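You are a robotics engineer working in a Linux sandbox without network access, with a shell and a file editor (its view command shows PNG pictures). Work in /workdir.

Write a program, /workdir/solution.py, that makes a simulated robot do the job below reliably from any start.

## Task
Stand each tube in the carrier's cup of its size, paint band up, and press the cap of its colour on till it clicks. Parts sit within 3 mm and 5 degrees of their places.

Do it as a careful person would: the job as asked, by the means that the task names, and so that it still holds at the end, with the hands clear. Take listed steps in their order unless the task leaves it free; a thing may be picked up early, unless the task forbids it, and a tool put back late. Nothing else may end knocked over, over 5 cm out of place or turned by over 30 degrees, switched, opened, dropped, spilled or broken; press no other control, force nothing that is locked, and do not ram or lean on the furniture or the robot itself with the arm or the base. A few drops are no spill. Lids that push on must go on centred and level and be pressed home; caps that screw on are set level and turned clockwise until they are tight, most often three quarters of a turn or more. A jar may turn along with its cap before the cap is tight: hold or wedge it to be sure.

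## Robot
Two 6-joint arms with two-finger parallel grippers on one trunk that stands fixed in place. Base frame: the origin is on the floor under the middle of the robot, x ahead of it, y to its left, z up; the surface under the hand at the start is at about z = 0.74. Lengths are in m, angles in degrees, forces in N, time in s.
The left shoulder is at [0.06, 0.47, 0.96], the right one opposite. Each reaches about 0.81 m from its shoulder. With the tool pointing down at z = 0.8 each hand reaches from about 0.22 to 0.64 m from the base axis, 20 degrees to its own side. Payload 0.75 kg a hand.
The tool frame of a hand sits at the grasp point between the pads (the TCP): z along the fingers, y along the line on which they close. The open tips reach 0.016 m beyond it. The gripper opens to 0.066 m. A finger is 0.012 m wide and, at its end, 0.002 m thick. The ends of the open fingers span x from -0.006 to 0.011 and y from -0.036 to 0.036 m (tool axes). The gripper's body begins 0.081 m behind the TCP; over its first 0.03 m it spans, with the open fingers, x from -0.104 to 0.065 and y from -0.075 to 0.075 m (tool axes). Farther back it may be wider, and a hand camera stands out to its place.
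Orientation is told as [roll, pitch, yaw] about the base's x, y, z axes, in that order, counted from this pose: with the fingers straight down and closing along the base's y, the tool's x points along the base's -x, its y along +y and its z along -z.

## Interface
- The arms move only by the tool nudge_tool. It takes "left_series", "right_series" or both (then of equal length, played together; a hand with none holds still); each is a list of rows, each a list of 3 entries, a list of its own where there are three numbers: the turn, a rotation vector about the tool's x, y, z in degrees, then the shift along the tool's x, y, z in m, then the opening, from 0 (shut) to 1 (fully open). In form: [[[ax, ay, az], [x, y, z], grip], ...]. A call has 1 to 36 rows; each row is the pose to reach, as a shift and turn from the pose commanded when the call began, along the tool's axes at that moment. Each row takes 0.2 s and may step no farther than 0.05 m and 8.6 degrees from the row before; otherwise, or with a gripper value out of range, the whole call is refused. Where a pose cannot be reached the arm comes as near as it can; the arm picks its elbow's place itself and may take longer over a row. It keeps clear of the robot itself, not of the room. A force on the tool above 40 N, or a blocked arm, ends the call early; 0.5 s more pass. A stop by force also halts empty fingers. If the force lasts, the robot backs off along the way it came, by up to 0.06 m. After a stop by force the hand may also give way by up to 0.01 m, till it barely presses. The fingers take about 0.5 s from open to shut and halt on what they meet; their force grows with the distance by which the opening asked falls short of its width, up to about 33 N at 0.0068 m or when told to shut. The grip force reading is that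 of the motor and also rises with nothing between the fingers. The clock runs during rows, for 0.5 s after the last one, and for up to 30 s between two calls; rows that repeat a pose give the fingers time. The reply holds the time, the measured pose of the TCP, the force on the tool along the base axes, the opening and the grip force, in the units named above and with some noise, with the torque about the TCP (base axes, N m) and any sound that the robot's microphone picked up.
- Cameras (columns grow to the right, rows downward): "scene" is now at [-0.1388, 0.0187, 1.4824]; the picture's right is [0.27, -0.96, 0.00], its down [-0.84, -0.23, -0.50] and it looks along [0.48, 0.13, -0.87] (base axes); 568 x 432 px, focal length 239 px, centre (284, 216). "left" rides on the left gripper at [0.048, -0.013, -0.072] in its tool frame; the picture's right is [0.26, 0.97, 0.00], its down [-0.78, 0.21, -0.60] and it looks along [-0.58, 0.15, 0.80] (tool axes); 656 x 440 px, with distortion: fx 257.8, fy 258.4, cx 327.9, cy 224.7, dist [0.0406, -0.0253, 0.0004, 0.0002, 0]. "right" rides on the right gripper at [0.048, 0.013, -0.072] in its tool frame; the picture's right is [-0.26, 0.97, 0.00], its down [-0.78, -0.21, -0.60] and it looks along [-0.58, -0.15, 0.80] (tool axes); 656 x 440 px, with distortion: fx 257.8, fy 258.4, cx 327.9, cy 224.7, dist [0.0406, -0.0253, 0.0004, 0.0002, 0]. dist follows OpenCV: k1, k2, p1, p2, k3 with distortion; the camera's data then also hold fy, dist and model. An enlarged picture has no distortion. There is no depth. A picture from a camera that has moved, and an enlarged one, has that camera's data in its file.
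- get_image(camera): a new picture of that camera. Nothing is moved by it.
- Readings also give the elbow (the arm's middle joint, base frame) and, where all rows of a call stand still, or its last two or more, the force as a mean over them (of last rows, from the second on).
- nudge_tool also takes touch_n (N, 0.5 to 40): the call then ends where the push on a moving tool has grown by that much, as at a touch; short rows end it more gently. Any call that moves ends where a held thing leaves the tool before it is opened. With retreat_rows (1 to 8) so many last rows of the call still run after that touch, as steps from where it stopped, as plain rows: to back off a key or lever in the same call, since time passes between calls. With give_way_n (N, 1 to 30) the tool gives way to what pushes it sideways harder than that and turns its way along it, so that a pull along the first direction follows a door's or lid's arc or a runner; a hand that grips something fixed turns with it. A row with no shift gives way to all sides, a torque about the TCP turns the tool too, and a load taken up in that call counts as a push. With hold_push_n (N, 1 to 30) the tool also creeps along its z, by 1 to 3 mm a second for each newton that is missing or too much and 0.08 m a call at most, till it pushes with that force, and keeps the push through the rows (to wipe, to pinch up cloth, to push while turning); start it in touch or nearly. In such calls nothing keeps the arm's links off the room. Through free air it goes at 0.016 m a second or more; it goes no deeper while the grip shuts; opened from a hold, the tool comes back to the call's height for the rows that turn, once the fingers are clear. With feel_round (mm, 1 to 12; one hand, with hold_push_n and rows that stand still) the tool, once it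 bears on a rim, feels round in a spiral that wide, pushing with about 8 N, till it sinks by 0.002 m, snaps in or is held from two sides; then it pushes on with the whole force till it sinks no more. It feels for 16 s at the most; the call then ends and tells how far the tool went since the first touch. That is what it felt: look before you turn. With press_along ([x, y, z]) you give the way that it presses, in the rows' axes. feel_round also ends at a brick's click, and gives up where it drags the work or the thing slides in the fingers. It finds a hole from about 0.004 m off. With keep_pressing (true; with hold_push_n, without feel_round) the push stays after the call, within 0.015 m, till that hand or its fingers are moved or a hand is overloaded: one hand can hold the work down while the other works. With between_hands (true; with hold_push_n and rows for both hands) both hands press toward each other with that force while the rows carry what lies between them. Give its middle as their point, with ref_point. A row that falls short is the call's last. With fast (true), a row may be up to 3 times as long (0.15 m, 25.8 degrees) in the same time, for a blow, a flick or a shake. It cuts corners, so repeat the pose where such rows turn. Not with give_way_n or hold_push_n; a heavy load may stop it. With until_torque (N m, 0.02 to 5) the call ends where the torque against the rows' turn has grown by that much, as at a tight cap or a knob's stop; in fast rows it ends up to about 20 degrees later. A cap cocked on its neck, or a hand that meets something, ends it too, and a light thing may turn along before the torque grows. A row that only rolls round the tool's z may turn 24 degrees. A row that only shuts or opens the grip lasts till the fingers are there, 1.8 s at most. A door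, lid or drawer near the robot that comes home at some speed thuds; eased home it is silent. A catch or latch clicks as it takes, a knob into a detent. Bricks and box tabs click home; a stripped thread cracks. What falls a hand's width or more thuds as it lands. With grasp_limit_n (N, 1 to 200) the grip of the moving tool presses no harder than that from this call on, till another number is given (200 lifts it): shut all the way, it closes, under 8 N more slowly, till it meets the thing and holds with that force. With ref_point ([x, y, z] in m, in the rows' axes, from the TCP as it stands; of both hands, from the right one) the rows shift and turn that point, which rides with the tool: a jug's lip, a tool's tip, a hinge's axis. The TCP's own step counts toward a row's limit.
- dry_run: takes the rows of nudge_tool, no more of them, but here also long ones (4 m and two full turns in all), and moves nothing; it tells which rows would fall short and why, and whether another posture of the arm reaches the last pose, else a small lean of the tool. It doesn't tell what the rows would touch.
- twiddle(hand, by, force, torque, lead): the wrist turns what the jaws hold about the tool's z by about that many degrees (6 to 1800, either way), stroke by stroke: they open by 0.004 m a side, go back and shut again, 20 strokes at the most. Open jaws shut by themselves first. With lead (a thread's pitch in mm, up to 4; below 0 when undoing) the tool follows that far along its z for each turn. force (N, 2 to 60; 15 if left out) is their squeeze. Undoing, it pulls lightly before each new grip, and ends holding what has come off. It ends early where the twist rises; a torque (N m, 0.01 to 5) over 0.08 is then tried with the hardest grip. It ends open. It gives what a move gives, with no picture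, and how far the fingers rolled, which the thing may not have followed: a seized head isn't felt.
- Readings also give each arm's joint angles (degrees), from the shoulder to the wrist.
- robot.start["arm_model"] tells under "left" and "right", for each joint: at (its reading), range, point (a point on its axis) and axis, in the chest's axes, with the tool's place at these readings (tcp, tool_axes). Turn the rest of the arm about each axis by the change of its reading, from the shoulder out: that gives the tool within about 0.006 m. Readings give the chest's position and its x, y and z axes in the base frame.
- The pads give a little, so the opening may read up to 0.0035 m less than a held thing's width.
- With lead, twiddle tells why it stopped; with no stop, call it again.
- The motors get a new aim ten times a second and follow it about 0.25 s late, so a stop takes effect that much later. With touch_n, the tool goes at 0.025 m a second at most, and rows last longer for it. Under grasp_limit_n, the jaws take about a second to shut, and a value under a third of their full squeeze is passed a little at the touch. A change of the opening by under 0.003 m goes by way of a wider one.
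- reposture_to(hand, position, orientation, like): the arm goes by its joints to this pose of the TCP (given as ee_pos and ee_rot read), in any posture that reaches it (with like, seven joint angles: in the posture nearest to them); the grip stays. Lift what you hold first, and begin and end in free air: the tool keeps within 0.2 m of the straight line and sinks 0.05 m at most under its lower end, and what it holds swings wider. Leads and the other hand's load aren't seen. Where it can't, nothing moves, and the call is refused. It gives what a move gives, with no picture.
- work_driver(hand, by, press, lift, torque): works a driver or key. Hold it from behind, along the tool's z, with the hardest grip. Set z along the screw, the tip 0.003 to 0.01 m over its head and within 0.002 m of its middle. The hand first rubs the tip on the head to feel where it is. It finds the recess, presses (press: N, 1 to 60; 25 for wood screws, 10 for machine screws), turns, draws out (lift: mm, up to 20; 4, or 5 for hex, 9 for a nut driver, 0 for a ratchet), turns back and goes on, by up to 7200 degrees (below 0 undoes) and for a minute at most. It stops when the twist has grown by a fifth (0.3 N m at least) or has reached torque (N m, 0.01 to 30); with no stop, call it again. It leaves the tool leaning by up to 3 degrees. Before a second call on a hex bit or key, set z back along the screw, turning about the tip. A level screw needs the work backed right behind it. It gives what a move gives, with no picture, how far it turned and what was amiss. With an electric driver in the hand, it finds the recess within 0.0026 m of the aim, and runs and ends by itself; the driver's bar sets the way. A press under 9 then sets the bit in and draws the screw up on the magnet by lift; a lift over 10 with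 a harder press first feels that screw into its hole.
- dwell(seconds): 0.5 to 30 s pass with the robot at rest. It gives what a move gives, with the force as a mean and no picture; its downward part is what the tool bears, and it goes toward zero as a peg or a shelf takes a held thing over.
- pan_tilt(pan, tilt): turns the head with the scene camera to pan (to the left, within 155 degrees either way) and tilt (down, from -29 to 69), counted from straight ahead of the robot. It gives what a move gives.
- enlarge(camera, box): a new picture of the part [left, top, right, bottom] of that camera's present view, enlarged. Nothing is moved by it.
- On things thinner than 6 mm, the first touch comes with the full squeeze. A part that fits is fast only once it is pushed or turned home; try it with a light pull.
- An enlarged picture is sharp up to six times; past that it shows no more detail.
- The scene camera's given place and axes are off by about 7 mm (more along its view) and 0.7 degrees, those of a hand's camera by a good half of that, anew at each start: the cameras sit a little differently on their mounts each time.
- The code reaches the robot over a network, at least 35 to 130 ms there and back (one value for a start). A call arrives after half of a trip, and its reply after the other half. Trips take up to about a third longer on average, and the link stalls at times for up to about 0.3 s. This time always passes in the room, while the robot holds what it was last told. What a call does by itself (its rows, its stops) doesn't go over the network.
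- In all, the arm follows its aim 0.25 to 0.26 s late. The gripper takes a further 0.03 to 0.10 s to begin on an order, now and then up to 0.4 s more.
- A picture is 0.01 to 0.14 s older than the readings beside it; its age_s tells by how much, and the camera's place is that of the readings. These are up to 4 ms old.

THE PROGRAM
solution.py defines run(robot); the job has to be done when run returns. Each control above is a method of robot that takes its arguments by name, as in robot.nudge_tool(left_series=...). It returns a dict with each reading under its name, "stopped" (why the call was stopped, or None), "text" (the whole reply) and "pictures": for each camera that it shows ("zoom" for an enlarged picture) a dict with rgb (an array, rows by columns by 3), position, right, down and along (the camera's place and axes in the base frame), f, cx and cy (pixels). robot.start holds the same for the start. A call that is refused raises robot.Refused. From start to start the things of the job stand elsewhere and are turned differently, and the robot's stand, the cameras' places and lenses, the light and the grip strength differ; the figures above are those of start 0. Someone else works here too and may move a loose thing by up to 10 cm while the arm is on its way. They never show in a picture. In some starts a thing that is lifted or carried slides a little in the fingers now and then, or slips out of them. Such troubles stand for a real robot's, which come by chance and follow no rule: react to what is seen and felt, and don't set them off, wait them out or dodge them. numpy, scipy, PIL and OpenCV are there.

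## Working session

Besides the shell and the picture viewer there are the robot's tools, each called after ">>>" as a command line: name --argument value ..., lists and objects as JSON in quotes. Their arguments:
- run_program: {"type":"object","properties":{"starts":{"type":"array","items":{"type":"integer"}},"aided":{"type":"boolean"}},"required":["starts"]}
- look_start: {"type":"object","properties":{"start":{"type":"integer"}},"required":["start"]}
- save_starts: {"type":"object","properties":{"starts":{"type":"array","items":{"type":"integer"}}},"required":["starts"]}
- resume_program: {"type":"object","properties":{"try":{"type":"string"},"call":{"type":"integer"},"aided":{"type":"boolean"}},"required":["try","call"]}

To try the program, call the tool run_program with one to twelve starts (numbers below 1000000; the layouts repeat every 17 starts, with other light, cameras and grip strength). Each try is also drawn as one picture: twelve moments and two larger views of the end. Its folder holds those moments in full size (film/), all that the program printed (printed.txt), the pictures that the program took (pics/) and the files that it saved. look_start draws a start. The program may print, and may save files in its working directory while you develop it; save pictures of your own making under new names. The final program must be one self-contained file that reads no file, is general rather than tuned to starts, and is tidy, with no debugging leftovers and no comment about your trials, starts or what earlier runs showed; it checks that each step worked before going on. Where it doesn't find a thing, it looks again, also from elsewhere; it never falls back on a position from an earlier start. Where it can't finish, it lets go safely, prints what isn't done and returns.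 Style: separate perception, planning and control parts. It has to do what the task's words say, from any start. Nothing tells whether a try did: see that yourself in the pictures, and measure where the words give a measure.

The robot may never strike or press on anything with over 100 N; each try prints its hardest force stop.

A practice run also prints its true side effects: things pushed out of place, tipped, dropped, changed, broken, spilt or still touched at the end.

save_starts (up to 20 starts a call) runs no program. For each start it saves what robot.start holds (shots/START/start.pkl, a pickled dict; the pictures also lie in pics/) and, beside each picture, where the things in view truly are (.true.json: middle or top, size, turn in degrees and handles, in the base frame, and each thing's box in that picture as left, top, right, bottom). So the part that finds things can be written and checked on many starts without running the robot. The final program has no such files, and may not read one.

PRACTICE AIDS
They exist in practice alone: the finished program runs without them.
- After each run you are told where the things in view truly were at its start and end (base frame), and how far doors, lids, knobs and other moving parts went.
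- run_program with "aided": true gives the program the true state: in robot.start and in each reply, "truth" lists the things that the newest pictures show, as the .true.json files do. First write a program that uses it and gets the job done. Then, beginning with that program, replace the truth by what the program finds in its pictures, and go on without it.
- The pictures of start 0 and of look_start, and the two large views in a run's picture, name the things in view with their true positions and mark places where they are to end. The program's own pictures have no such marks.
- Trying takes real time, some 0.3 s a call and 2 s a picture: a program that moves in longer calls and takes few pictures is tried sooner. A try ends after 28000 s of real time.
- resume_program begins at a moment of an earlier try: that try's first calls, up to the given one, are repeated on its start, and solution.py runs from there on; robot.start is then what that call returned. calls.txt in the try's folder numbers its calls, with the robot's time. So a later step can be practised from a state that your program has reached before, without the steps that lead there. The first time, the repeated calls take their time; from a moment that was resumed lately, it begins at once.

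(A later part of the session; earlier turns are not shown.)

```bash
cd /workdir; ls; ls dev runs; cat dev/kin.py dev/vis0.py dev/fit0.py
```

```text
__pycache__
dev
mont.py
pics
runs
shots
show_truth.py
solution.py
start0
v
dev:
an7.py
cal.pkl
e2.py
e3.py
e4.py
e5.py
e6.py
e7.py
e8.py
exp_common.py
exp_fine.py
fit0.py
kin.py
mk.sh
t1.py
t2.py
t3.py
t4.py
vis0.py

runs:
002_start0
003_start0
003_start17
004_start1
005_start0
006_start0
007_start0
008_start0
009_start0
009_start5
010_start0
011_start0
import numpy as np
from scipy.spatial.transform import Rotation as Rot

DOWN = np.diag([-1.0, 1.0, -1.0])
UP = np.array([0.0, 0.0, 1.0])

def unit(v):
    v = np.asarray(v, float)
    return v / np.linalg.norm(v)
def rot(vec):
    return Rot.from_rotvec(vec).as_matrix()
def rotvec(R):
    return Rot.from_matrix(R).as_rotvec()
def rpy_to_R(rpy):
    return Rot.from_euler('xyz', rpy, degrees=True).as_matrix() @ DOWN
def R_to_rpy(R):
    import warnings
    with warnings.catch_warnings():
        warnings.simplefilter('ignore')
        return Rot.from_matrix(R @ DOWN).as_euler('xyz', degrees=True)
def tool_R(az, tilt, flip=False):
    """tool leaning by tilt from straight down toward azimuth az (deg)"""
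    R = rot([0,0,np.radians(az)]) @ rot([0,-np.radians(tilt),0]) @ DOWN
    return R @ np.diag([-1.,-1.,1.]) if flip else R

class Kin:
    def __init__(self, side):
        self.s = 1 if side=='left' else -1
        self.sh = np.array([0.06, 0.47*self.s, 0.96])
        self.a, self.b, self.c, self.off = 0.30594, 0.30, 0.1997, np.radians(11.31)
        self.lo = np.radians([-175,-104,2,-175,-105,-175]); self.hi=np.radians([175,70,178,175,126,175])
    def frames(self, q):
        s=self.s
        R1 = rot([0,0,-s*q[0]])
        e = self.sh + self.a*R1@np.array([np.sin(q[1]+self.off),0,np.cos(q[1]+self.off)])
        R3 = R1@rot([0,q[1]+q[2],0])
        w = e + self.b*R3[:,2]
        R4 = R3@rot([0,0,-s*q[3]])
        R5 = R4@rot([0,q[4],0])
        R = R5@rot([0,0,-s*q[5]])
        axes=np.array([[0,0,-s],R1[:,1],R1[:,1],-s*R3[:,2],R4[:,1],-s*R5[:,2]])
        pts=np.array([self.sh,self.sh,e,w,w,w])
        return w+self.c*R[:,2], R, axes, pts
    def fk(self,q):
        return self.frames(q)[:2]
    def jac(self,q):
        p,R,ax,pts=self.frames(q)
        return np.vstack([np.cross(ax,p-pts).T, ax.T])
    def ik(self,p,R):
        s=self.s
        w = p - self.c*R[:,2] - self.sh
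        r = np.hypot(w[0],w[1]); d=np.hypot(r,w[2])
        if d>self.a+self.b or d<0.05: return []
        q0 = -s*np.arctan2(w[1],w[0])
        al = np.arccos((self.a**2+d*d-self.b**2)/(2*self.a*d))
        bend = np.pi-np.arccos((self.a**2+self.b**2-d*d)/(2*self.a*self.b))
        q1 = np.arctan2(r,w[2])-al-self.off
        q2 = bend+self.off
        M = (rot([0,0,-s*q0])@rot([0,q1+q2,0])).T@R
        out=[]
        for sg in (1,-1):
            q4 = sg*np.arccos(np.clip(M[2,2],-1,1))
            a = np.arctan2(sg*M[1,2],sg*M[0,2]); c=np.arctan2(sg*M[2,1],-sg*M[2,0])
            q=np.array([q0,q1,q2,-s*a,q4,-s*c])
            out.append(q)
        return out
    def ok(self,q,m=0):
        return np.all(q>self.lo+m) and np.all(q<self.hi-m)
def q6(j): return np.radians(np.delete(np.asarray(j,float),2))
def q7(q): return [float(v) for v in np.insert(np.degrees(q),2,0.0)]
if __name__=='__main__':
    import pickle
    for i in range(0,17,4):
        s=pickle.load(open(f'../shots/{i}/start.pkl','rb'))
        for h in('left','right'):
            k=Kin(h); m=s['arm_model'][h]; q=q6(m['at']); p,R=k.fk(q)
            print(np.round((p-s[h+'_ee_pos'])*1000,2), np.round(R_to_rpy(R)-s[h+'_ee_rot'],2), np.round(np.degrees(k.ik(p,R)[0]-q),3), np.abs(k.frames(q)[2]-np.delete(m['axis'],2,0)).max())
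import numpy as np, cv2, json, copy
from kin import *
class View:
    def __init__(self, pic):
        self.rgb = np.asarray(pic['rgb']).astype(np.float32)
        self.pos = np.array(pic['position'], float)
        U,_,Vt = np.linalg.svd(np.array([pic['right'], pic['down'], pic['along']], float).T)
        self.R = U@Vt
        self.f = np.array([pic['f'], pic.get('fy', pic['f'])]); self.c = np.array([pic['cx'], pic['cy']])
        self.dist = np.array(pic.get('dist', np.zeros(5)), float)
    def moved(self, d):
        v = copy.copy(self); v.pos = self.pos + d[:3]; v.R = rot(d[3:6]) @ self.R
        return v
    def project(self, P):
        c = (np.asarray(P) - self.pos) @ self.R
        z = np.maximum(c[..., 2], 1e-4)
        x, y = c[..., 0]/z, c[..., 1]/z
        if self.dist.any():
            k1,k2,p1,p2,k3 = self.dist
            r2 = np.minimum(x*x+y*y, 2.6); g = 1+r2*(k1+r2*(k2+r2*k3))
            x, y = x*g+2*p1*x*y+p2*(r2+2*x*x), y*g+p1*(r2+2*y*y)+2*p2*x*y
        return np.stack([x, y], -1)*self.f + self.c - 0.5
    def ray(self, uv):
        n = (np.asarray(uv, float)+0.5-self.c)/self.f
        d = np.concatenate([n, np.ones(n.shape[:-1]+(1,))], -1) @ self.R.T
        return d/np.linalg.norm(d, axis=-1, keepdims=True)
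    def on_plane(self, uv, z):
        d = self.ray(uv)
        return self.pos + d*((z-self.pos[2])/d[..., 2])[..., None]
def load(path):
    p = json.load(open(path+'.json')); p['rgb'] = cv2.imread(path+'.png')[:,:,::-1]
    return View(p)
def basis(axis, toward):
    a = toward - axis*(toward@axis); a = a/np.linalg.norm(a)
    return a, np.cross(axis, a)
def arc(c, a, b, r, t):
    return c + r*(np.cos(t)[:,None]*a + np.sin(t)[:,None]*b)
def draw(view, pts, name, sc=2, extra=None):
    im = cv2.resize(view.rgb[:,:,::-1].astype(np.uint8), None, fx=sc, fy=sc, interpolation=cv2.INTER_CUBIC)
    for uv,col in ([(view.project(pts),(0,0,255))] if pts is not None else [])+(extra or []):
        for u in uv:
            if np.all(np.abs(u)<1e4): cv2.circle(im, tuple(int(x) for x in ((u+0.5)*sc-0.5)*16), 16, col, -1, cv2.LINE_AA, 4)
    if name: cv2.imwrite(name, im)
    return im
from vis0 import *
from scipy.optimize import least_squares
def chans(v):
    if not hasattr(v,'ch'):
        im=v.rgb; s=im.sum(2)+30
        v.ch={'dark':-np.sqrt(s/765), 'grey':-(im[...,0]-im[...,2])/s*3,
              'red':(im[...,0]-im[...,1])/s*2,'green':(im[...,1]-im[...,0])/s*2,'blue':(im[...,2]-im[...,0])/s*2,'yellow':(im[...,1]+im[...,0]-2*im[...,2])/s}
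        v.ch={k:cv2.GaussianBlur(x.astype(np.float32),(0,0),0.6) for k,x in v.ch.items()}
    return v.ch
def cyl_outline(cam, b, t, r, n=14):
    """outline of a cylinder: points, inside points"""
    ax=unit(t-b); a,c=basis(ax,cam-b); d=(cam-b)@a
    ph=np.arccos(min(r/d,1)); P=[];T=[];I=[]
    s=np.linspace(0.1,0.9,n//2)[:,None]
    for sg in(1,-1):
        P.append(b+s*(t-b)+r*(np.cos(ph)*a+sg*np.sin(ph)*c)); T.append(np.tile(ax,(len(s),1))); I.append(b+s*(t-b))
    for e,out in((b,-ax),(t,ax)):
        tt=np.linspace(ph,2*np.pi-ph,n) if (cam-e)@out>0 else np.linspace(-ph,ph,n)
        P.append(arc(e,a,c,r,tt)); T.append(arc(0,a,c,1,tt+np.pi/2)); I.append(np.tile((b+t)/2,(n,1)))
    return np.vstack(P),np.vstack(T),np.vstack(I)
def seg(a,b,inside,n):
    s=np.linspace(0.04,0.96,n)[:,None]
    return a+s*(b-a),np.tile(unit(b-a),(n,1)),np.tile(inside,(n,1))
def find(v,P,T,I,chan,R,thr=0.02):
    u=v.project(P); t=v.project(P+T*1e-4)-u; t/=np.linalg.norm(t,axis=1,keepdims=True)
    n=np.stack([t[:,1],-t[:,0]],1); n*=np.sign(np.sum(n*(u-v.project(I)),1))[:,None]
    s=np.arange(-R-1,R+1.01,0.5)
    prof=0
    for o in(-1,0,1):
        m=(u[:,None]+s[None,:,None]*n[:,None]+o*t[:,None]).astype(np.float32)
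        prof=prof+cv2.remap(chans(v)[chan],m[...,0],m[...,1],cv2.INTER_CUBIC,borderMode=cv2.BORDER_REPLICATE)/3
    g=prof[:,:-2]-prof[:,2:]; s=s[1:-1]
    k=np.argmax((g*np.exp(-0.5*(s/R/1.2)**2))[:,1:-1],1)+1; i=np.arange(len(k))
    a,b,c=g[i,k-1],g[i,k],g[i,k+1]
    off=s[k]+0.5*np.clip(0.5*(a-c)/np.minimum(a-2*b+c,-1e-9),-1,1)
    H,W=v.rgb.shape[:2]
    ok=(b>thr)&(u[:,0]>1)&(u[:,0]<W-2)&(u[:,1]>1)&(u[:,1]<H-2)
    if hasattr(v,'hide'):
        ui=np.clip(u.astype(int),0,[W-1,H-1]); ok&=~v.hide[ui[:,1],ui[:,0]]
    return u+off[:,None]*n,n,ok
def fit(model,x0,sig,radii=(12,8,4,3,2)):
    """model(x)->list of (view,P,T,I,chan)"""
    x=np.array(x0,float); sig=np.array(sig,float)
    for R in radii:
        obs=[find(*m,R) for m in model(x)]
        def res(z):
            return np.concatenate([np.sum((m[0].project(m[1])-e)*n,1)[ok] for m,(e,n,ok) in zip(model(x0+z*sig),obs)])
        z=(x-x0)/sig
        for it in range(4):
            r=res(z); J=np.array([(res(z+1e-3*e)-r)/1e-3 for e in np.eye(len(z))]).T
            c=max(R/5,0.4); w=1/(1+(r/c)**2)**2/c**2
            A=J.T@(J*w[:,None])+np.eye(len(z)); z=z-np.linalg.solve(A,J.T@(w*r)+z)
        x=x0+z*sig
    r=res(z)
    return x,r,obs,np.sqrt(np.diag(np.linalg.inv(A)))*sig
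```

```bash
cd /workdir; cat dev/exp_common.py dev/exp_fine.py dev/mk.sh; cat show_truth.py mont.py; cat dev/t4.py
```

```text
import pickle, time
LOG=[]
class Ctl:
    def __init__(self, robot):
        self.r=robot; self.last=robot.start; self.k={h:Kin(h) for h in('left','right')}
        self.grip={'left':1.0,'right':1.0}; self.n=0
    def call(self,name,tag='',**kw):
        try:
            r=getattr(self.r,name)(**kw)
        except self.r.Refused as e:
            print('REFUSED',name,tag,e); return None
        self.n+=1
        if 'left_ee_pos' in r: self.last=r
        LOG.append(dict(n=self.n,name=name,tag=tag,kw=kw,r={k:v for k,v in r.items() if k!='pictures'},state={k:v for k,v in self.last.items() if k!='pictures'},
                        pics={c:{k:v for k,v in p.items() if k!='rgb'} for c,p in r['pictures'].items()}))
        if r['stopped']: print('   STOP',self.n,tag,r['stopped'])
        return r
    def save(self):
        pickle.dump(LOG,open('log.pkl','wb'))
    def pose(self,h):
        return np.array(self.last[h+'_ee_pos']), rpy_to_R(self.last[h+'_ee_rot'])
    def q(self,h): return q6(self.last[h+'_joint angles'])
    def goto(self,h,p,R,tag='goto'):
        sols=[q for q in self.k[h].ik(np.asarray(p),R) if self.k[h].ok(q)]
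        if not sols: print('no ik',p); return None
        q=min(sols,key=lambda q:np.abs(q-self.q(h)).max())
        return self.call('reposture_to',tag,hand=h,position=[float(v) for v in p],orientation=[float(v) for v in R_to_rpy(R)],like=q7(q))
    def rows(self,h,dp,dR=None,step=0.02,astep=6,hold=0,grip=None):
        p,R=self.pose(h)
        rv=np.zeros(3) if dR is None else np.degrees(R.T@rotvec(dR))
        sh=R.T@np.asarray(dp,float)
        n=int(max(1,np.ceil(np.linalg.norm(sh)/step),np.ceil(np.linalg.norm(rv)/astep)))
        if grip is not None: self.grip[h]=grip
        rows=[[(rv*k/n).tolist(),(sh*k/n).tolist(),self.grip[h]] for k in range(1,n+1)]
        return rows+[rows[-1]]*hold
    def shift(self,h,dp,dR=None,step=0.02,astep=6,hold=0,grip=None,tag='shift',**kw):
        return self.call('nudge_tool',tag,**{h+'_series':self.rows(h,dp,dR,step,astep,hold,grip)},**kw)
    def to(self,h,p,R,n=1,**kw):
        for i in range(n):
            p0,R0=self.pose(h)
            r=self.shift(h,np.asarray(p)-p0,R@R0.T,**kw)
        return r
    def show(self,h,tag=''):
        l=self.last
        print(self.n,tag,h,l[h+'_ee_pos'],l[h+'_ee_rot'],'F',l[h+'_contact_force'],'w',l[h+'_gripper_width'],l[h+'_grip_force'],'q',l[h+'_joint angles'])
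    def truth(self,name,idx=0):
        for e in reversed(LOG):
            ts=[t for t in e['r'].get('truth',[]) if t['name'].startswith(name)]
            if ts: return ts[idx]
        return [t for t in self.r.start['truth'] if t['name'].startswith(name)][idx]
    def zoom(self,cam,P,k=6,tag='zoom',W=None):
        pic=self.sp if cam=='scene' else dict(f=257.8,cx=327.9,cy=224.7,rgb=np.zeros((440,656)))
        if cam=='scene':
            pos,Rc=self.scene
        else:
            p,R=self.pose(cam); sg=1 if cam=='left' else -1
            pos=p+R@np.array([0.048,-0.013*sg,-0.072]); Rc=R@np.array([[0.26*sg,0.97,0],[-0.78,0.21*sg,-0.6],[-0.58,0.15*sg,0.8]]).T
        v=Rc.T@(np.asarray(P)-pos); H,Wd=pic['rgb'].shape[:2]
        u=pic['cx']+pic['f']*v[0]/v[2]; w=pic['cy']+pic['f']*v[1]/v[2]
        a,b=Wd/k/2,H/k/2
        u=np.clip(u,a,Wd-a); w=np.clip(w,b,H-b)
        return self.call('enlarge',tag,camera=cam,box=[int(u-a),int(w-b),int(u+a),int(w+b)])
    def head(self,pan,tilt):
        self.call('pan_tilt',pan=pan,tilt=tilt)
        p=self.call('get_image',camera='scene')['pictures']['scene']
        self.sp=p
        self.scene=(p['position'],np.array([p['right'],p['down'],p['along']]).T)
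BAND=np.radians([0.25,0.7,0.42,0.2,0.25,0.3]); SAG=np.radians([0,-1.1,-0.4,0,-0.2,0])
OUT=open('out.txt','w')
def say(*a): print(*a,file=OUT,flush=True)
class Fine(Ctl):
    def __init__(s,robot):
        super().__init__(robot)
        s.play={h:np.zeros(6) for h in s.k}; s.off={'left':np.radians([0,-0.3,0,0.85,-0.4,3.05]),'right':np.zeros(6)}
    def near(s,h,p,R,q):
        L=s.k[h].ik(np.asarray(p,float),R)
        return min(L,key=lambda a:np.abs(a-q).max())
    def qm(s,h):
        q=s.q(h); p,R=s.pose(h); p0,R0=s.k[h].fk(q); J=s.k[h].jac(q)
        W=np.array([1/2e-4]*3+[1/1e-3]*3)
        A=J*W[:,None]
        return q+np.linalg.solve(A.T@A+np.eye(6)/1e-3**2,A.T@(np.r_[p-p0,rotvec(R@R0.T)]*W))
    def true(s,h): return s.k[h].fk(s.qm(h)+s.off[h])
    def travel(s,h,p,R,like=None):
        q0=s.qm(h); k=s.k[h]
        L=[q for q in k.ik(np.asarray(p,float),R) if k.ok(q-s.off[h]+SAG)]
        q=min(L,key=lambda a:np.abs(a-(q0 if like is None else like)).max())-s.off[h]
        qc=q+SAG+BAND*np.sign(q-q0); pc,Rc=k.fk(qc)
        t0=s.last['time']
        r=s.call('reposture_to',hand=h,position=pc.tolist(),orientation=R_to_rpy(Rc).tolist(),like=q7(qc))
        s.play[h]=np.clip(qc-SAG-s.qm(h),-BAND,BAND)
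        say('  travel',np.round(np.degrees(q)),'t',round(s.last['time']-t0,1),'err',np.round((s.true(h)[0]-p)*1000,1))
    def glide(s,h,p,R,step=0.01,grip=None,hold=0,**kw):
        k=s.k[h]; q=s.qm(h); p0,R0=s.true(h); p=np.asarray(p,float); rv=rotvec(R@R0.T)
        n=int(max(1,np.ceil(np.linalg.norm(p-p0)/step),np.ceil(np.degrees(np.linalg.norm(rv))/4)))
        if grip is not None: s.grip[h]=grip
        pc,Rc=k.fk(q+SAG+s.play[h]); rows=[]; qp=q; pl=s.play[h].copy()
        for i in range(1,n+1):
            qi=s.near(h,p0+(p-p0)*i/n,rot(rv*i/n)@R0,qp+s.off[h])-s.off[h]
            pl=np.where(np.abs(qi-qp)*n>np.radians([.06,.06,.08,.3,.25,.4]),BAND*np.sign(qi-qp),pl); qp=qi
            pi,Ri=k.fk(qi+SAG+pl)
            rows.append([np.degrees(rotvec(Rc.T@Ri)).tolist(),(Rc.T@(pi-pc)).tolist(),s.grip[h]])
        r=s.call('nudge_tool',**{h+'_series':rows+[rows[-1]]*hold},**kw)
        q1=s.qm(h)
        s.play[h]=np.clip(qp+pl-q1,-BAND,BAND) if not r['stopped'] else np.zeros(6)
        moved=np.abs(q1-q)>np.radians(0.15)
        if not r['stopped']: s.play[h]=np.where(moved&(np.sign(q1-q)==np.sign(pl)),pl,s.play[h])
        return r
    def settle(s,h,p,R,n=4,tol=0.0007):
        E=[]
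        for i in range(n):
            s.glide(h,p,R,hold=1); pt,Rt=s.true(h); e=np.linalg.norm(pt-p); E.append(round(e*1000,1))
            if e<tol: break
        say('  settle',E,np.round(np.degrees(rotvec(Rt@R.T)),1))
    def still(s,h,n=3,grip=None,**kw):
        if grip is not None: s.grip[h]=grip
        return s.call('nudge_tool',**{h+'_series':[[[0,0,0],[0,0,0],s.grip[h]]]*n},**kw)
    def rep(s,h,tag,*names):
        l=s.last; p,R=s.true(h)
        extra=[x for x in l['text'].split('\n') if not x.startswith(('left_','right_','chest','head','time','left joints','right joints'))]
        say(s.n,tag,np.round(p,4),'F',l[h+'_contact_force'],'w',l[h+'_gripper_width'],l[h+'_grip_force'],extra)
        for nm in names:
            t=s.truth(*nm) if isinstance(nm,tuple) else s.truth(nm)
            say('      ',t['name'],t['centre'],t['yaw'],t['tilt'])
    def cups(s):
        t=s.truth('tube carrier'); Rz=rot([0,0,np.radians(t['yaw'])])
        return [np.array([*t['centre'][:2],0])+Rz@np.array([x,0.006,0.785]) for x in(-0.1055,-0.040,0.0303,0.1057)]
    def jgo(c,h,p,R,like=None):
        q0=c.qm(h); q=c.near(h,p,R,q0*[1,1,1,0,0,0] if like is None else like)-c.off[h]
        n=int(np.ceil(np.abs(q-q0).max()/np.radians(25)))
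        for i in range(1,n+1):
            qc=q0+(q-q0)*i/n+SAG+BAND*np.sign(q-q0); pc,Rc=c.k[h].fk(qc)
            r=c.call('reposture_to',hand=h,position=pc.tolist(),orientation=R_to_rpy(Rc).tolist(),like=q7(qc))
        c.play[h]=np.clip(qc-SAG-c.qm(h),-BAND,BAND)
        say('  jgo',c.last[h+'_joint angles'])
    def settle(s,h,p,R,n=5,tol=0.0007):
        k=s.k[h]; E=[]; B=np.radians([0.32,0.75,0.42,0.12,0.14,0.25]); T=np.radians([.05,.05,.08,.2,.15,.4])
        q=s.qm(h); qt=s.near(h,p,R,q+s.off[h])-s.off[h]
        play=B*np.sign(qt-q); qc=qt+np.radians([0,-1.3,-0.45,0,-0.3,0])+play
        for i in range(n):
            pc,Rc=k.fk(qc)
            s.call('reposture_to',hand=h,position=pc.tolist(),orientation=R_to_rpy(Rc).tolist(),like=q7(qc))
            q1=s.qm(h); pt,Rt=s.true(h); e=np.linalg.norm(pt-p); E.append(round(float(e*1000),1))
            if e<tol or i==n-1: break
            err=qt-q1; want=np.where(np.abs(err)>T,B*np.sign(err),play)
            qc=qc+np.where(np.abs(err)>T,err+want-play,0); play=want
        s.play[h]=play
        say('  settle',E,np.round(np.degrees(rotvec(Rt@R.T)),1))
    def rep(s,h,tag,*names):
        l=s.last; p,R=s.true(h)
        extra=[x[:230] for x in l['text'].split('\n') if not x.startswith(('left_','right_','chest','head','time','left joints','right joints','stopped in row'))]
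        say(s.n,tag,np.round(p,4),'F',l[h+'_contact_force'],'w',l[h+'_gripper_width'],[(t['centre'],t['tilt']) for t in [s.truth(*nm) if isinstance(nm,tuple) else s.truth(nm) for nm in names]],extra)
#!/bin/bash
# mk.sh expfile : build an experiment as solution.py
cd /workdir/dev
( sed '/^if __name__/,$d' kin.py; cat exp_common.py; cat "$@" ) > ../solution.py
python3 -m py_compile ../solution.py
import json,pickle,sys
for i in range(17):
    s=pickle.load(open(f'shots/{i}/start.pkl','rb'))
    print('---',i,s['left_ee_pos'],s['right_ee_pos'],s['chest position'],s['head pan, tilt'], s['pictures']['scene']['position'], s['pictures']['scene']['f'], s['pictures']['left']['f'])
    t=json.load(open(f'shots/{i}/pics/000_scene.true.json'))
    for th in t['things']:
        print('   ',th['name'],th['centre'],th['size'],th['yaw'],th['tilt'],th['foot_top_z'], {k:v for k,v in th.items() if k not in('name','centre','size','yaw','tilt','foot_top_z','box')})
import sys,cv2,numpy as np,os
# usage: mont.py out cols scale files...
out,cols,sc=sys.argv[1],int(sys.argv[2]),float(sys.argv[3])
ims=[]
for f in sys.argv[4:]:
    im=cv2.imread(f)
    im=cv2.resize(im,None,fx=sc,fy=sc,interpolation=cv2.INTER_AREA if sc<1 else cv2.INTER_CUBIC)
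    cv2.putText(im,os.path.basename(f)[:-4],(4,16),0,0.5,(0,255,255),1)
    ims.append(im)
h=max(i.shape[0] for i in ims);w=max(i.shape[1] for i in ims)
rows=(len(ims)+cols-1)//cols
g=np.zeros((rows*h,cols*w,3),np.uint8)
for k,i in enumerate(ims):
    g[k//cols*h:k//cols*h+i.shape[0],k%cols*w:k%cols*w+i.shape[1]]=i
cv2.imwrite(out,g)
from vis0 import *
import pickle
from scipy.optimize import least_squares
np.set_printoptions(precision=2,suppress=True,linewidth=160)
out=pickle.load(open('cal.pkl','rb')); k=Kin('left')
for run,L in out.items():
  for flex in (0,1):
    def res(x):
        r=[]
        for cp,cR,tp,tR,st in L:
            p=np.array(st['left_ee_pos']); R=rpy_to_R(st['left_ee_rot']); q=q6(st['left_joint angles'])
            p0,R0,ax,pts=k.frames(q)
            g=np.array([np.cross(p0-pts[j],-UP)@ax[j] for j in range(6)])
            p1,R1=k.fk(q+x[:6]+flex*x[12:18]*g)
            dR=R1@R0.T; pt=p+p1-p0
            c=pt+dR@(cp-p+R@x[6:9]); Rc=dR@R@rot(x[9:12])@R.T@cR
            look=tp+tR[:,2]*0.2
            r.append(np.concatenate([(c+Rc[:,2]*0.2-look)*1000,np.degrees(rotvec(Rc@tR.T))*3]))
        return np.concatenate(r+[x[:6]/0.05,x[6:9]/0.004,x[9:12]/0.007,x[12:]/0.1])
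    s=least_squares(res,np.zeros(18),loss='soft_l1')
    print(run,'dq',np.degrees(s.x[:6]),'mount',s.x[6:9]*1000,np.degrees(s.x[9:12]),'flex',np.degrees(s.x[12:]))
    r=s.fun[:-18].reshape(-1,6)/[1,1,1,3,3,3]; print('  rms',np.sqrt((r**2).mean(0)), 'max',np.abs(r).max(0))
```

View /workdir/start0/pics/000_scene.png

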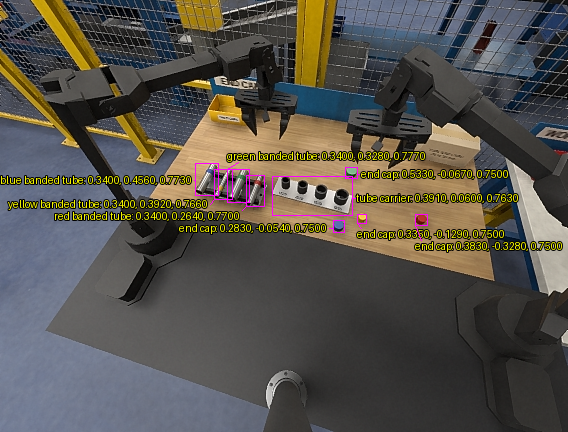

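```bash
cd /workdir; python3 show_truth.py | head -80; ls runs/009_start5 runs/009_start5/pics | head -80; cat dev/e6.py; cat dev/t2.py dev/t3.py
```

```text
--- 0 [0.3636, 0.2068, 1.0282] [0.2796, -0.0716, 1.0808] [0.0, -0.0001, 0.9598] [15.4, 60.1] [-0.1388  0.0187  1.4824] 239.1 257.8
    tube carrier [0.391, 0.06, 0.763] [0.29, 0.084, 0.046] -93.0 0 [0.74, 0.786] {}
    yellow banded tube [0.34, 0.392, 0.766] [0.02, 0.02, 0.13] -90.0 90 [0.756, 0.776] {}
    red banded tube [0.34, 0.264, 0.77] [0.025, 0.025, 0.13] -90.0 90 [0.757, 0.782] {}
    blue banded tube [0.34, 0.456, 0.773] [0.03, 0.03, 0.13] -90.0 90 [0.758, 0.788] {}
    green banded tube [0.34, 0.328, 0.777] [0.035, 0.035, 0.13] -90.0 90 [0.759, 0.794] {}
    end cap [0.335, -0.129, 0.75] [0.026, 0.026, 0.021] 92.0 0 [0.74, 0.761] {}
    end cap [0.383, -0.328, 0.75] [0.031, 0.031, 0.021] 136.0 0 [0.74, 0.761] {}
    end cap [0.283, -0.054, 0.75] [0.036, 0.036, 0.021] -11.0 0 [0.74, 0.761] {}
    end cap [0.533, -0.067, 0.75] [0.041, 0.041, 0.021] 142.0 0 [0.74, 0.761] {}
--- 1 [0.3618, 0.2087, 0.9995] [0.3327, -0.1157, 0.9909] [0.0, 0.0, 0.96] [-1.9, 39.8] [-0.1156 -0.003   1.5114] 214.0 257.8
    tube carrier [0.524, 0.045, 0.763] [0.29, 0.084, 0.046] 9.0 0 [0.74, 0.786] {}
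    yellow banded tube [0.49, 0.392, 0.766] [0.02, 0.02, 0.13] -90.0 90 [0.756, 0.776] {}
    red banded tube [0.49, 0.264, 0.77] [0.025, 0.025, 0.13] -90.0 90 [0.757, 0.782] {}
    blue banded tube [0.49, 0.456, 0.773] [0.03, 0.03, 0.13] -90.0 90 [0.758, 0.788] {}
    green banded tube [0.49, 0.328, 0.777] [0.035, 0.035, 0.13] -90.0 90 [0.759, 0.794] {}
    end cap [0.513, -0.096, 0.75] [0.026, 0.026, 0.021] -36.0 0 [0.74, 0.761] {}
    end cap [0.433, -0.069, 0.75] [0.031, 0.031, 0.021] -14.0 0 [0.74, 0.761] {}
    end cap [0.423, -0.214, 0.75] [0.036, 0.036, 0.021] 63.0 0 [0.74, 0.761] {}
    end cap [0.39, -0.149, 0.75] [0.041, 0.041, 0.021] -85.0 0 [0.74, 0.761] {}
--- 2 [0.4501, 0.2613, 0.9753] [0.3275, -0.1323, 1.002] [-0.0001, -0.0, 0.96] [7.2, 60.8] [-0.1379  0.0088  1.4815] 218.1 257.8
    tube carrier [0.548, 0.013, 0.763] [0.29, 0.084, 0.046] -176.0 0 [0.74, 0.786] {}
    yellow banded tube [0.34, 0.342, 0.766] [0.02, 0.02, 0.13] -90.0 90 [0.756, 0.776] {}
    red banded tube [0.34, 0.214, 0.77] [0.025, 0.025, 0.13] -90.0 90 [0.757, 0.782] {}
    blue banded tube [0.34, 0.406, 0.773] [0.03, 0.03, 0.13] -90.0 90 [0.758, 0.788] {}
    green banded tube [0.34, 0.278, 0.777] [0.035, 0.035, 0.13] -90.0 90 [0.759, 0.794] {}
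    end cap [0.345, -0.178, 0.75] [0.026, 0.026, 0.021] 99.0 0 [0.74, 0.761] {}
    end cap [0.342, -0.117, 0.75] [0.031, 0.031, 0.021] -44.0 0 [0.74, 0.761] {}
    end cap [0.29, -0.419, 0.75] [0.036, 0.036, 0.021] 140.0 0 [0.74, 0.761] {}
    end cap [0.363, -0.292, 0.75] [0.041, 0.041, 0.021] 124.0 0 [0.74, 0.761] {}
    bench bin [0.745, 0.46, 0.77] [0.19, 0.12, 0.06] -87.0 0 [0.74, 0.8] {}
--- 3 [0.3231, 0.1443, 1.0555] [0.2797, -0.0702, 1.0817] [0.0002, -0.0, 0.9601] [15.2, 44.5] [-0.1225  0.0229  1.504 ] 234.0 257.8
    tube carrier [0.534, -0.013, 0.763] [0.29, 0.084, 0.046] -177.0 0 [0.74, 0.786] {}
    yellow banded tube [0.39, 0.342, 0.766] [0.02, 0.02, 0.13] -90.0 90 [0.756, 0.776] {}
    red banded tube [0.39, 0.214, 0.77] [0.025, 0.025, 0.13] -90.0 90 [0.757, 0.782] {}
    blue banded tube [0.39, 0.406, 0.773] [0.03, 0.03, 0.13] -90.0 90 [0.758, 0.788] {}
    green banded tube [0.39, 0.278, 0.777] [0.035, 0.035, 0.13] -90.0 90 [0.759, 0.794] {}
    end cap [0.366, -0.272, 0.75] [0.026, 0.026, 0.021] 3.0 0 [0.74, 0.761] {}
    end cap [0.325, 0.089, 0.75] [0.031, 0.031, 0.021] 157.0 0 [0.74, 0.761] {}
    end cap [0.438, -0.216, 0.75] [0.036, 0.036, 0.021] 90.0 0 [0.74, 0.761] {}
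    end cap [0.468, -0.288, 0.75] [0.041, 0.041, 0.021] -145.0 0 [0.74, 0.761] {}
--- 4 [0.282, 0.0661, 1.0767] [0.3712, -0.1904, 1.016] [-0.0, 0.0001, 0.9599] [5.6, 52.3] [-0.1275  0.0077  1.4926] 211.7 257.8
    tube carrier [0.634, -0.173, 0.763] [0.29, 0.084, 0.046] 30.0 0 [0.74, 0.786] {}
    yellow banded tube [0.44, 0.292, 0.766] [0.02, 0.02, 0.13] -90.0 90 [0.756, 0.776] {}
    red banded tube [0.44, 0.164, 0.77] [0.025, 0.025, 0.13] -90.0 90 [0.757, 0.782] {}
    blue banded tube [0.44, 0.356, 0.773] [0.03, 0.03, 0.13] -90.0 90 [0.758, 0.788] {}
    green banded tube [0.44, 0.228, 0.777] [0.035, 0.035, 0.13] -90.0 90 [0.759, 0.794] {}
    end cap [0.685, -0.387, 0.75] [0.026, 0.026, 0.021] -52.0 0 [0.74, 0.761] {}
    end cap [0.305, -0.207, 0.75] [0.031, 0.031, 0.021] 16.0 0 [0.74, 0.761] {}
    end cap [0.503, -0.446, 0.75] [0.036, 0.036, 0.021] 113.0 0 [0.74, 0.761] {}
    end cap [0.366, -0.061, 0.75] [0.041, 0.041, 0.021] -9.0 0 [0.74, 0.761] {}
--- 5 [0.3834, 0.2821, 1.0793] [0.2851, -0.0424, 1.0465] [0.0001, -0.0001, 0.9601] [15.7, 55.8] [-0.1326  0.0209  1.4856] 229.4 257.8
    tube carrier [0.502, 0.023, 0.763] [0.29, 0.084, 0.046] -31.0 0 [0.74, 0.786] {}
    yellow banded tube [0.34, 0.392, 0.766] [0.02, 0.02, 0.13] -90.0 90 [0.756, 0.776] {}
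    red banded tube [0.34, 0.264, 0.77] [0.025, 0.025, 0.13] -90.0 90 [0.757, 0.782] {}
    blue banded tube [0.34, 0.456, 0.773] [0.03, 0.03, 0.13] -90.0 90 [0.758, 0.788] {}
    green banded tube [0.34, 0.328, 0.777] [0.035, 0.035, 0.13] -90.0 90 [0.759, 0.794] {}
    end cap [0.453, -0.182, 0.75] [0.026, 0.026, 0.021] -70.0 0 [0.74, 0.761] {}
    end cap [0.279, -0.193, 0.75] [0.031, 0.031, 0.021] -157.0 0 [0.74, 0.761] {}
    end cap [0.268, -0.126, 0.75] [0.036, 0.036, 0.021] 115.0 0 [0.74, 0.761] {}
    end cap [0.304, -0.036, 0.75] [0.041, 0.041, 0.021] -22.0 0 [0.74, 0.761] {}
--- 6 [0.3813, 0.1708, 0.9756] [0.3429, -0.0815, 0.9929] [-0.0001, -0.0002, 0.9599] [-5.2, 47.5] [-0.1225 -0.0077  1.4996] 220.8 257.8
    tube carrier [0.414, 0.067, 0.763] [0.29, 0.084, 0.046] -35.0 0 [0.74, 0.786] {}
    yellow banded tube [0.39, 0.342, 0.766] [0.02, 0.02, 0.13] -90.0 90 [0.756, 0.776] {}
    red banded tube [0.39, 0.214, 0.77] [0.025, 0.025, 0.13] -90.0 90 [0.757, 0.782] {}
    blue banded tube [0.39, 0.406, 0.773] [0.03, 0.03, 0.13] -90.0 90 [0.758, 0.788] {}
    green banded tube [0.39, 0.278, 0.777] [0.035, 0.035, 0.13] -90.0 90 [0.759, 0.794] {}
    end cap [0.271, -0.179, 0.75] [0.026, 0.026, 0.021] 100.0 0 [0.74, 0.761] {}
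    end cap [0.346, -0.147, 0.75] [0.031, 0.031, 0.021] -27.0 0 [0.74, 0.761] {}
    end cap [0.428, -0.382, 0.75] [0.036, 0.036, 0.021] 158.0 0 [0.74, 0.761] {}
    end cap [0.329, -0.306, 0.75] [0.041, 0.041, 0.021] -39.0 0 [0.74, 0.761] {}
--- 7 [0.3336, 0.1161, 1.0442] [0.369, -0.1949, 1.0208] [-0.0001, 0.0001, 0.9598] [9.6, 47.3] [-0.1233  0.0142  1.4998] 235.1 257.8
    tube carrier [0.496, -0.014, 0.763] [0.29, 0.084, 0.046] 178.0 0 [0.74, 0.786] {}
    yellow banded tube [0.39, 0.292, 0.766] [0.02, 0.02, 0.13] -90.0 90 [0.756, 0.776] {}
    red banded tube [0.39, 0.164, 0.77] [0.025, 0.025, 0.13] -90.0 90 [0.757, 0.782] {}
    blue banded tube [0.39, 0.356, 0.773] [0.03, 0.03, 0.13] -90.0 90 [0.758, 0.788] {}
    green banded tube [0.39, 0.228, 0.777] [0.035, 0.035, 0.13] -90.0 90 [0.759, 0.794] {}
    end cap [0.509, -0.113, 0.75] [0.026, 0.026, 0.021] -153.0 0 [0.74, 0.761] {}
    end cap [0.463, -0.196, 0.75] [0.031, 0.031, 0.021] 102.0 0 [0.74, 0.761] {}
    end cap [0.458, -0.294, 0.75] [0.036, 0.036, 0.021] 28.0 0 [0.74, 0.761] {}
runs/009_start5:
calls.txt
film
film.png
out.txt
pics
printed.txt
solution.py
steps.pkl

runs/009_start5/pics:
000_left.json
000_left.png
000_right.json
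000_right.png
000_scene.json
000_scene.png
def run(robot):
    c=Fine(robot); h='right'; c.grip['left']=0.7
    c.head(0,50)
    TH=40
    CAP=('end cap',1)
    K=np.array([0.383,-0.328,0.753])
    Rg=tool_R(65,TH)
    c.jgo(h,K+[0,0,0.07],Rg); c.settle(h,K+[0,0,0.03],Rg,2); c.call('get_image',camera=h); c.settle(h,K+[0,0,0.004],Rg,1); c.rep(h,'at cap')
    c.call('get_image',camera=h)
    c.still(h,5,grip=0); c.rep(h,'gripped',CAP)
    p,R=c.true(h)
    c.glide(h,p+[0,0,0.10],R); c.call('get_image',camera=h); c.rep(h,'lifted',CAP)
    top=np.array([0.399,0.1005,0.878])
    R=tool_R(58,TH)
    c.jgo(h,p+[0,0,0.22],Rg)
    c.jgo(h,top+[0,0,0.08],R)
    c.jgo('left',top+[0.02,0.13,0.0],tool_R(-100,50))
    def look(tag):
        c.zoom('left',top,4); c.rep(h,tag,CAP,'red')
    p=top+[0,0,0.035]
    c.settle(h,p,R); c.call('get_image',camera=h); look('hover')
    d=np.array(c.truth(*CAP)['centre'])-c.true(h)[0]; say('d',d)
    p=top-d+[0,0,0.0105]
    for off in ([0.003,0,0],[0,0.002,0],[0,0,0]):
        c.settle(h,p+off+[0,0,0.006],R); look('hover %s'%off); c.zoom(h,top,2)
        c.glide(h,p+off+[0,0,-0.02],R,step=0.002,touch_n=6); look('touch')
    for f in (8,12,16,20,25,30):
        c.still(h,8,hold_push_n=f,press_along=(c.true(h)[1].T@-UP).tolist()); look('push %d'%f)
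    c.still(h,3,grip=0.8); look('open')
    pp,R=c.true(h); c.glide(h,pp+[0,0,0.05],R); look('up')
    c.save()
exec(open('t1.py').read().split('g0=np')[0])
import sys
g0=np.array([-0.1055,-0.040,0.0303,0.1057,.0058,.0058,.0058,.0058,.0164,.019,.0215,.024,0.785,0.7473])
car0=carrier
def carrier(v,g):
    out=car0(v,g)
    for col,x,y,d in (('yellow',.335,-.129,.026),('red',.383,-.328,.031),('blue',.283,-.054,.036),('green',.533,-.067,.041)):
        out.append((v,*cyl_outline(v.pos,np.array([x,y,.74]),np.array([x,y,.761]),d/2,12),col))
    return out
allv=[];allx=[]
out={}
for run in ('003_start0','003_start17'):
    fs=sorted(glob.glob(f'/workdir/runs/{run}/pics/*_left.png'))[1:]
    vs=[load(f[:-4]) for f in fs]
    hide=cv2.dilate((np.percentile([v.rgb.sum(2) for v in vs],80,axis=0)<230).astype(np.uint8),np.ones((5,5)))>0
    log=[e for e in pickle.load(open(f'/workdir/runs/{run}/log.pkl','rb')) if e['tag']=='cal']
    ims=[];out[run]=[]
    for v,e in zip(vs,log):
        v.hide=hide; chans(v)
        best=None
        rng=np.random.default_rng(0)
        for tr in range(5):
            x0=rng.normal(size=6)*([.003]*3+[.03]*3)*(tr>0)
            x,r,obs,sd=fit(lambda x:carrier(v.moved(x),g0),x0,[.01]*3+[.05]*3,(16,12,8,5,3,2))
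            sc=np.sum(np.abs(r)<0.5)
            if best is None or sc>best[0]: best=(sc,x,r,sd)
        sc,x,r,sd=best
        st=e['state']; p=np.array(st['left_ee_pos']); R=rpy_to_R(st['left_ee_rot'])
        vt=v.moved(x); dp=vt.pos+rot(x[3:])@(p-v.pos)-p
        print(sc,len(r),'dTCP mm',np.round(dp*1000,1),'rot(tool)',np.round(np.degrees(R.T@x[3:]),1),'base',np.round(np.degrees(x[3:]),1))
        out[run].append((v.pos,v.R,vt.pos,vt.R,st))
        allv.append(v);allx.append(x)
        m=carrier(vt,g0); ims.append(draw(vt,np.vstack([a[1] for a in m]),None,1)[:280])
    cv2.imwrite(f'../v/{run}.png',np.vstack([np.hstack(ims[k:k+3]) for k in range(0,15,3)]))
pickle.dump(out,open('cal.pkl','wb'))
sel=[0,1,4,5,6,7,9,11,12,13]
vs=[allv[i] for i in sel]+[load(f'/workdir/runs/002_start0/pics/002_zoom')]; ds=[allx[i] for i in sel]+[np.array([-0.0015,0.003,-0.0044,0.006,-0.0062,-0.0045])]
def model(x): return sum([carrier(v.moved(x[14+6*k:20+6*k]),x[:14]) for k,v in enumerate(vs)],[])
x,r,obs,sd=fit(model,np.concatenate([g0]+ds),[.003]*14+([.007]*3+[.012]*3)*len(vs),(4,2))
print(x[:14],np.median(np.abs(r)))
from vis0 import *
import pickle
np.set_printoptions(precision=2,suppress=True,linewidth=160)
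out=pickle.load(open('cal.pkl','rb')); k=Kin('left')
for run,L in out.items():
    print(run)
    for cp,cR,tp,tR,st in L:
        p=np.array(st['left_ee_pos']); R=rpy_to_R(st['left_ee_rot']); q=q6(st['left_joint angles'])
        dR=tR@cR.T; pt=tp+dR@(p-cp); Rt=dR@R
        w=p-0.2*R[:,2]; wt=pt-0.2*Rt[:,2]
        q1=min(k.ik(p,R),key=lambda a:np.abs(a-q).max()); q2=min(k.ik(pt,Rt),key=lambda a:np.abs(a-q).max())
        print(np.degrees(q).round(0),'dq',np.degrees(q2-q1),'dwrist',(wt-w)*1000,'dTCP(tool)',R.T@(pt-p)*1000, 'rot(base)',np.degrees(rotvec(dR)))
```

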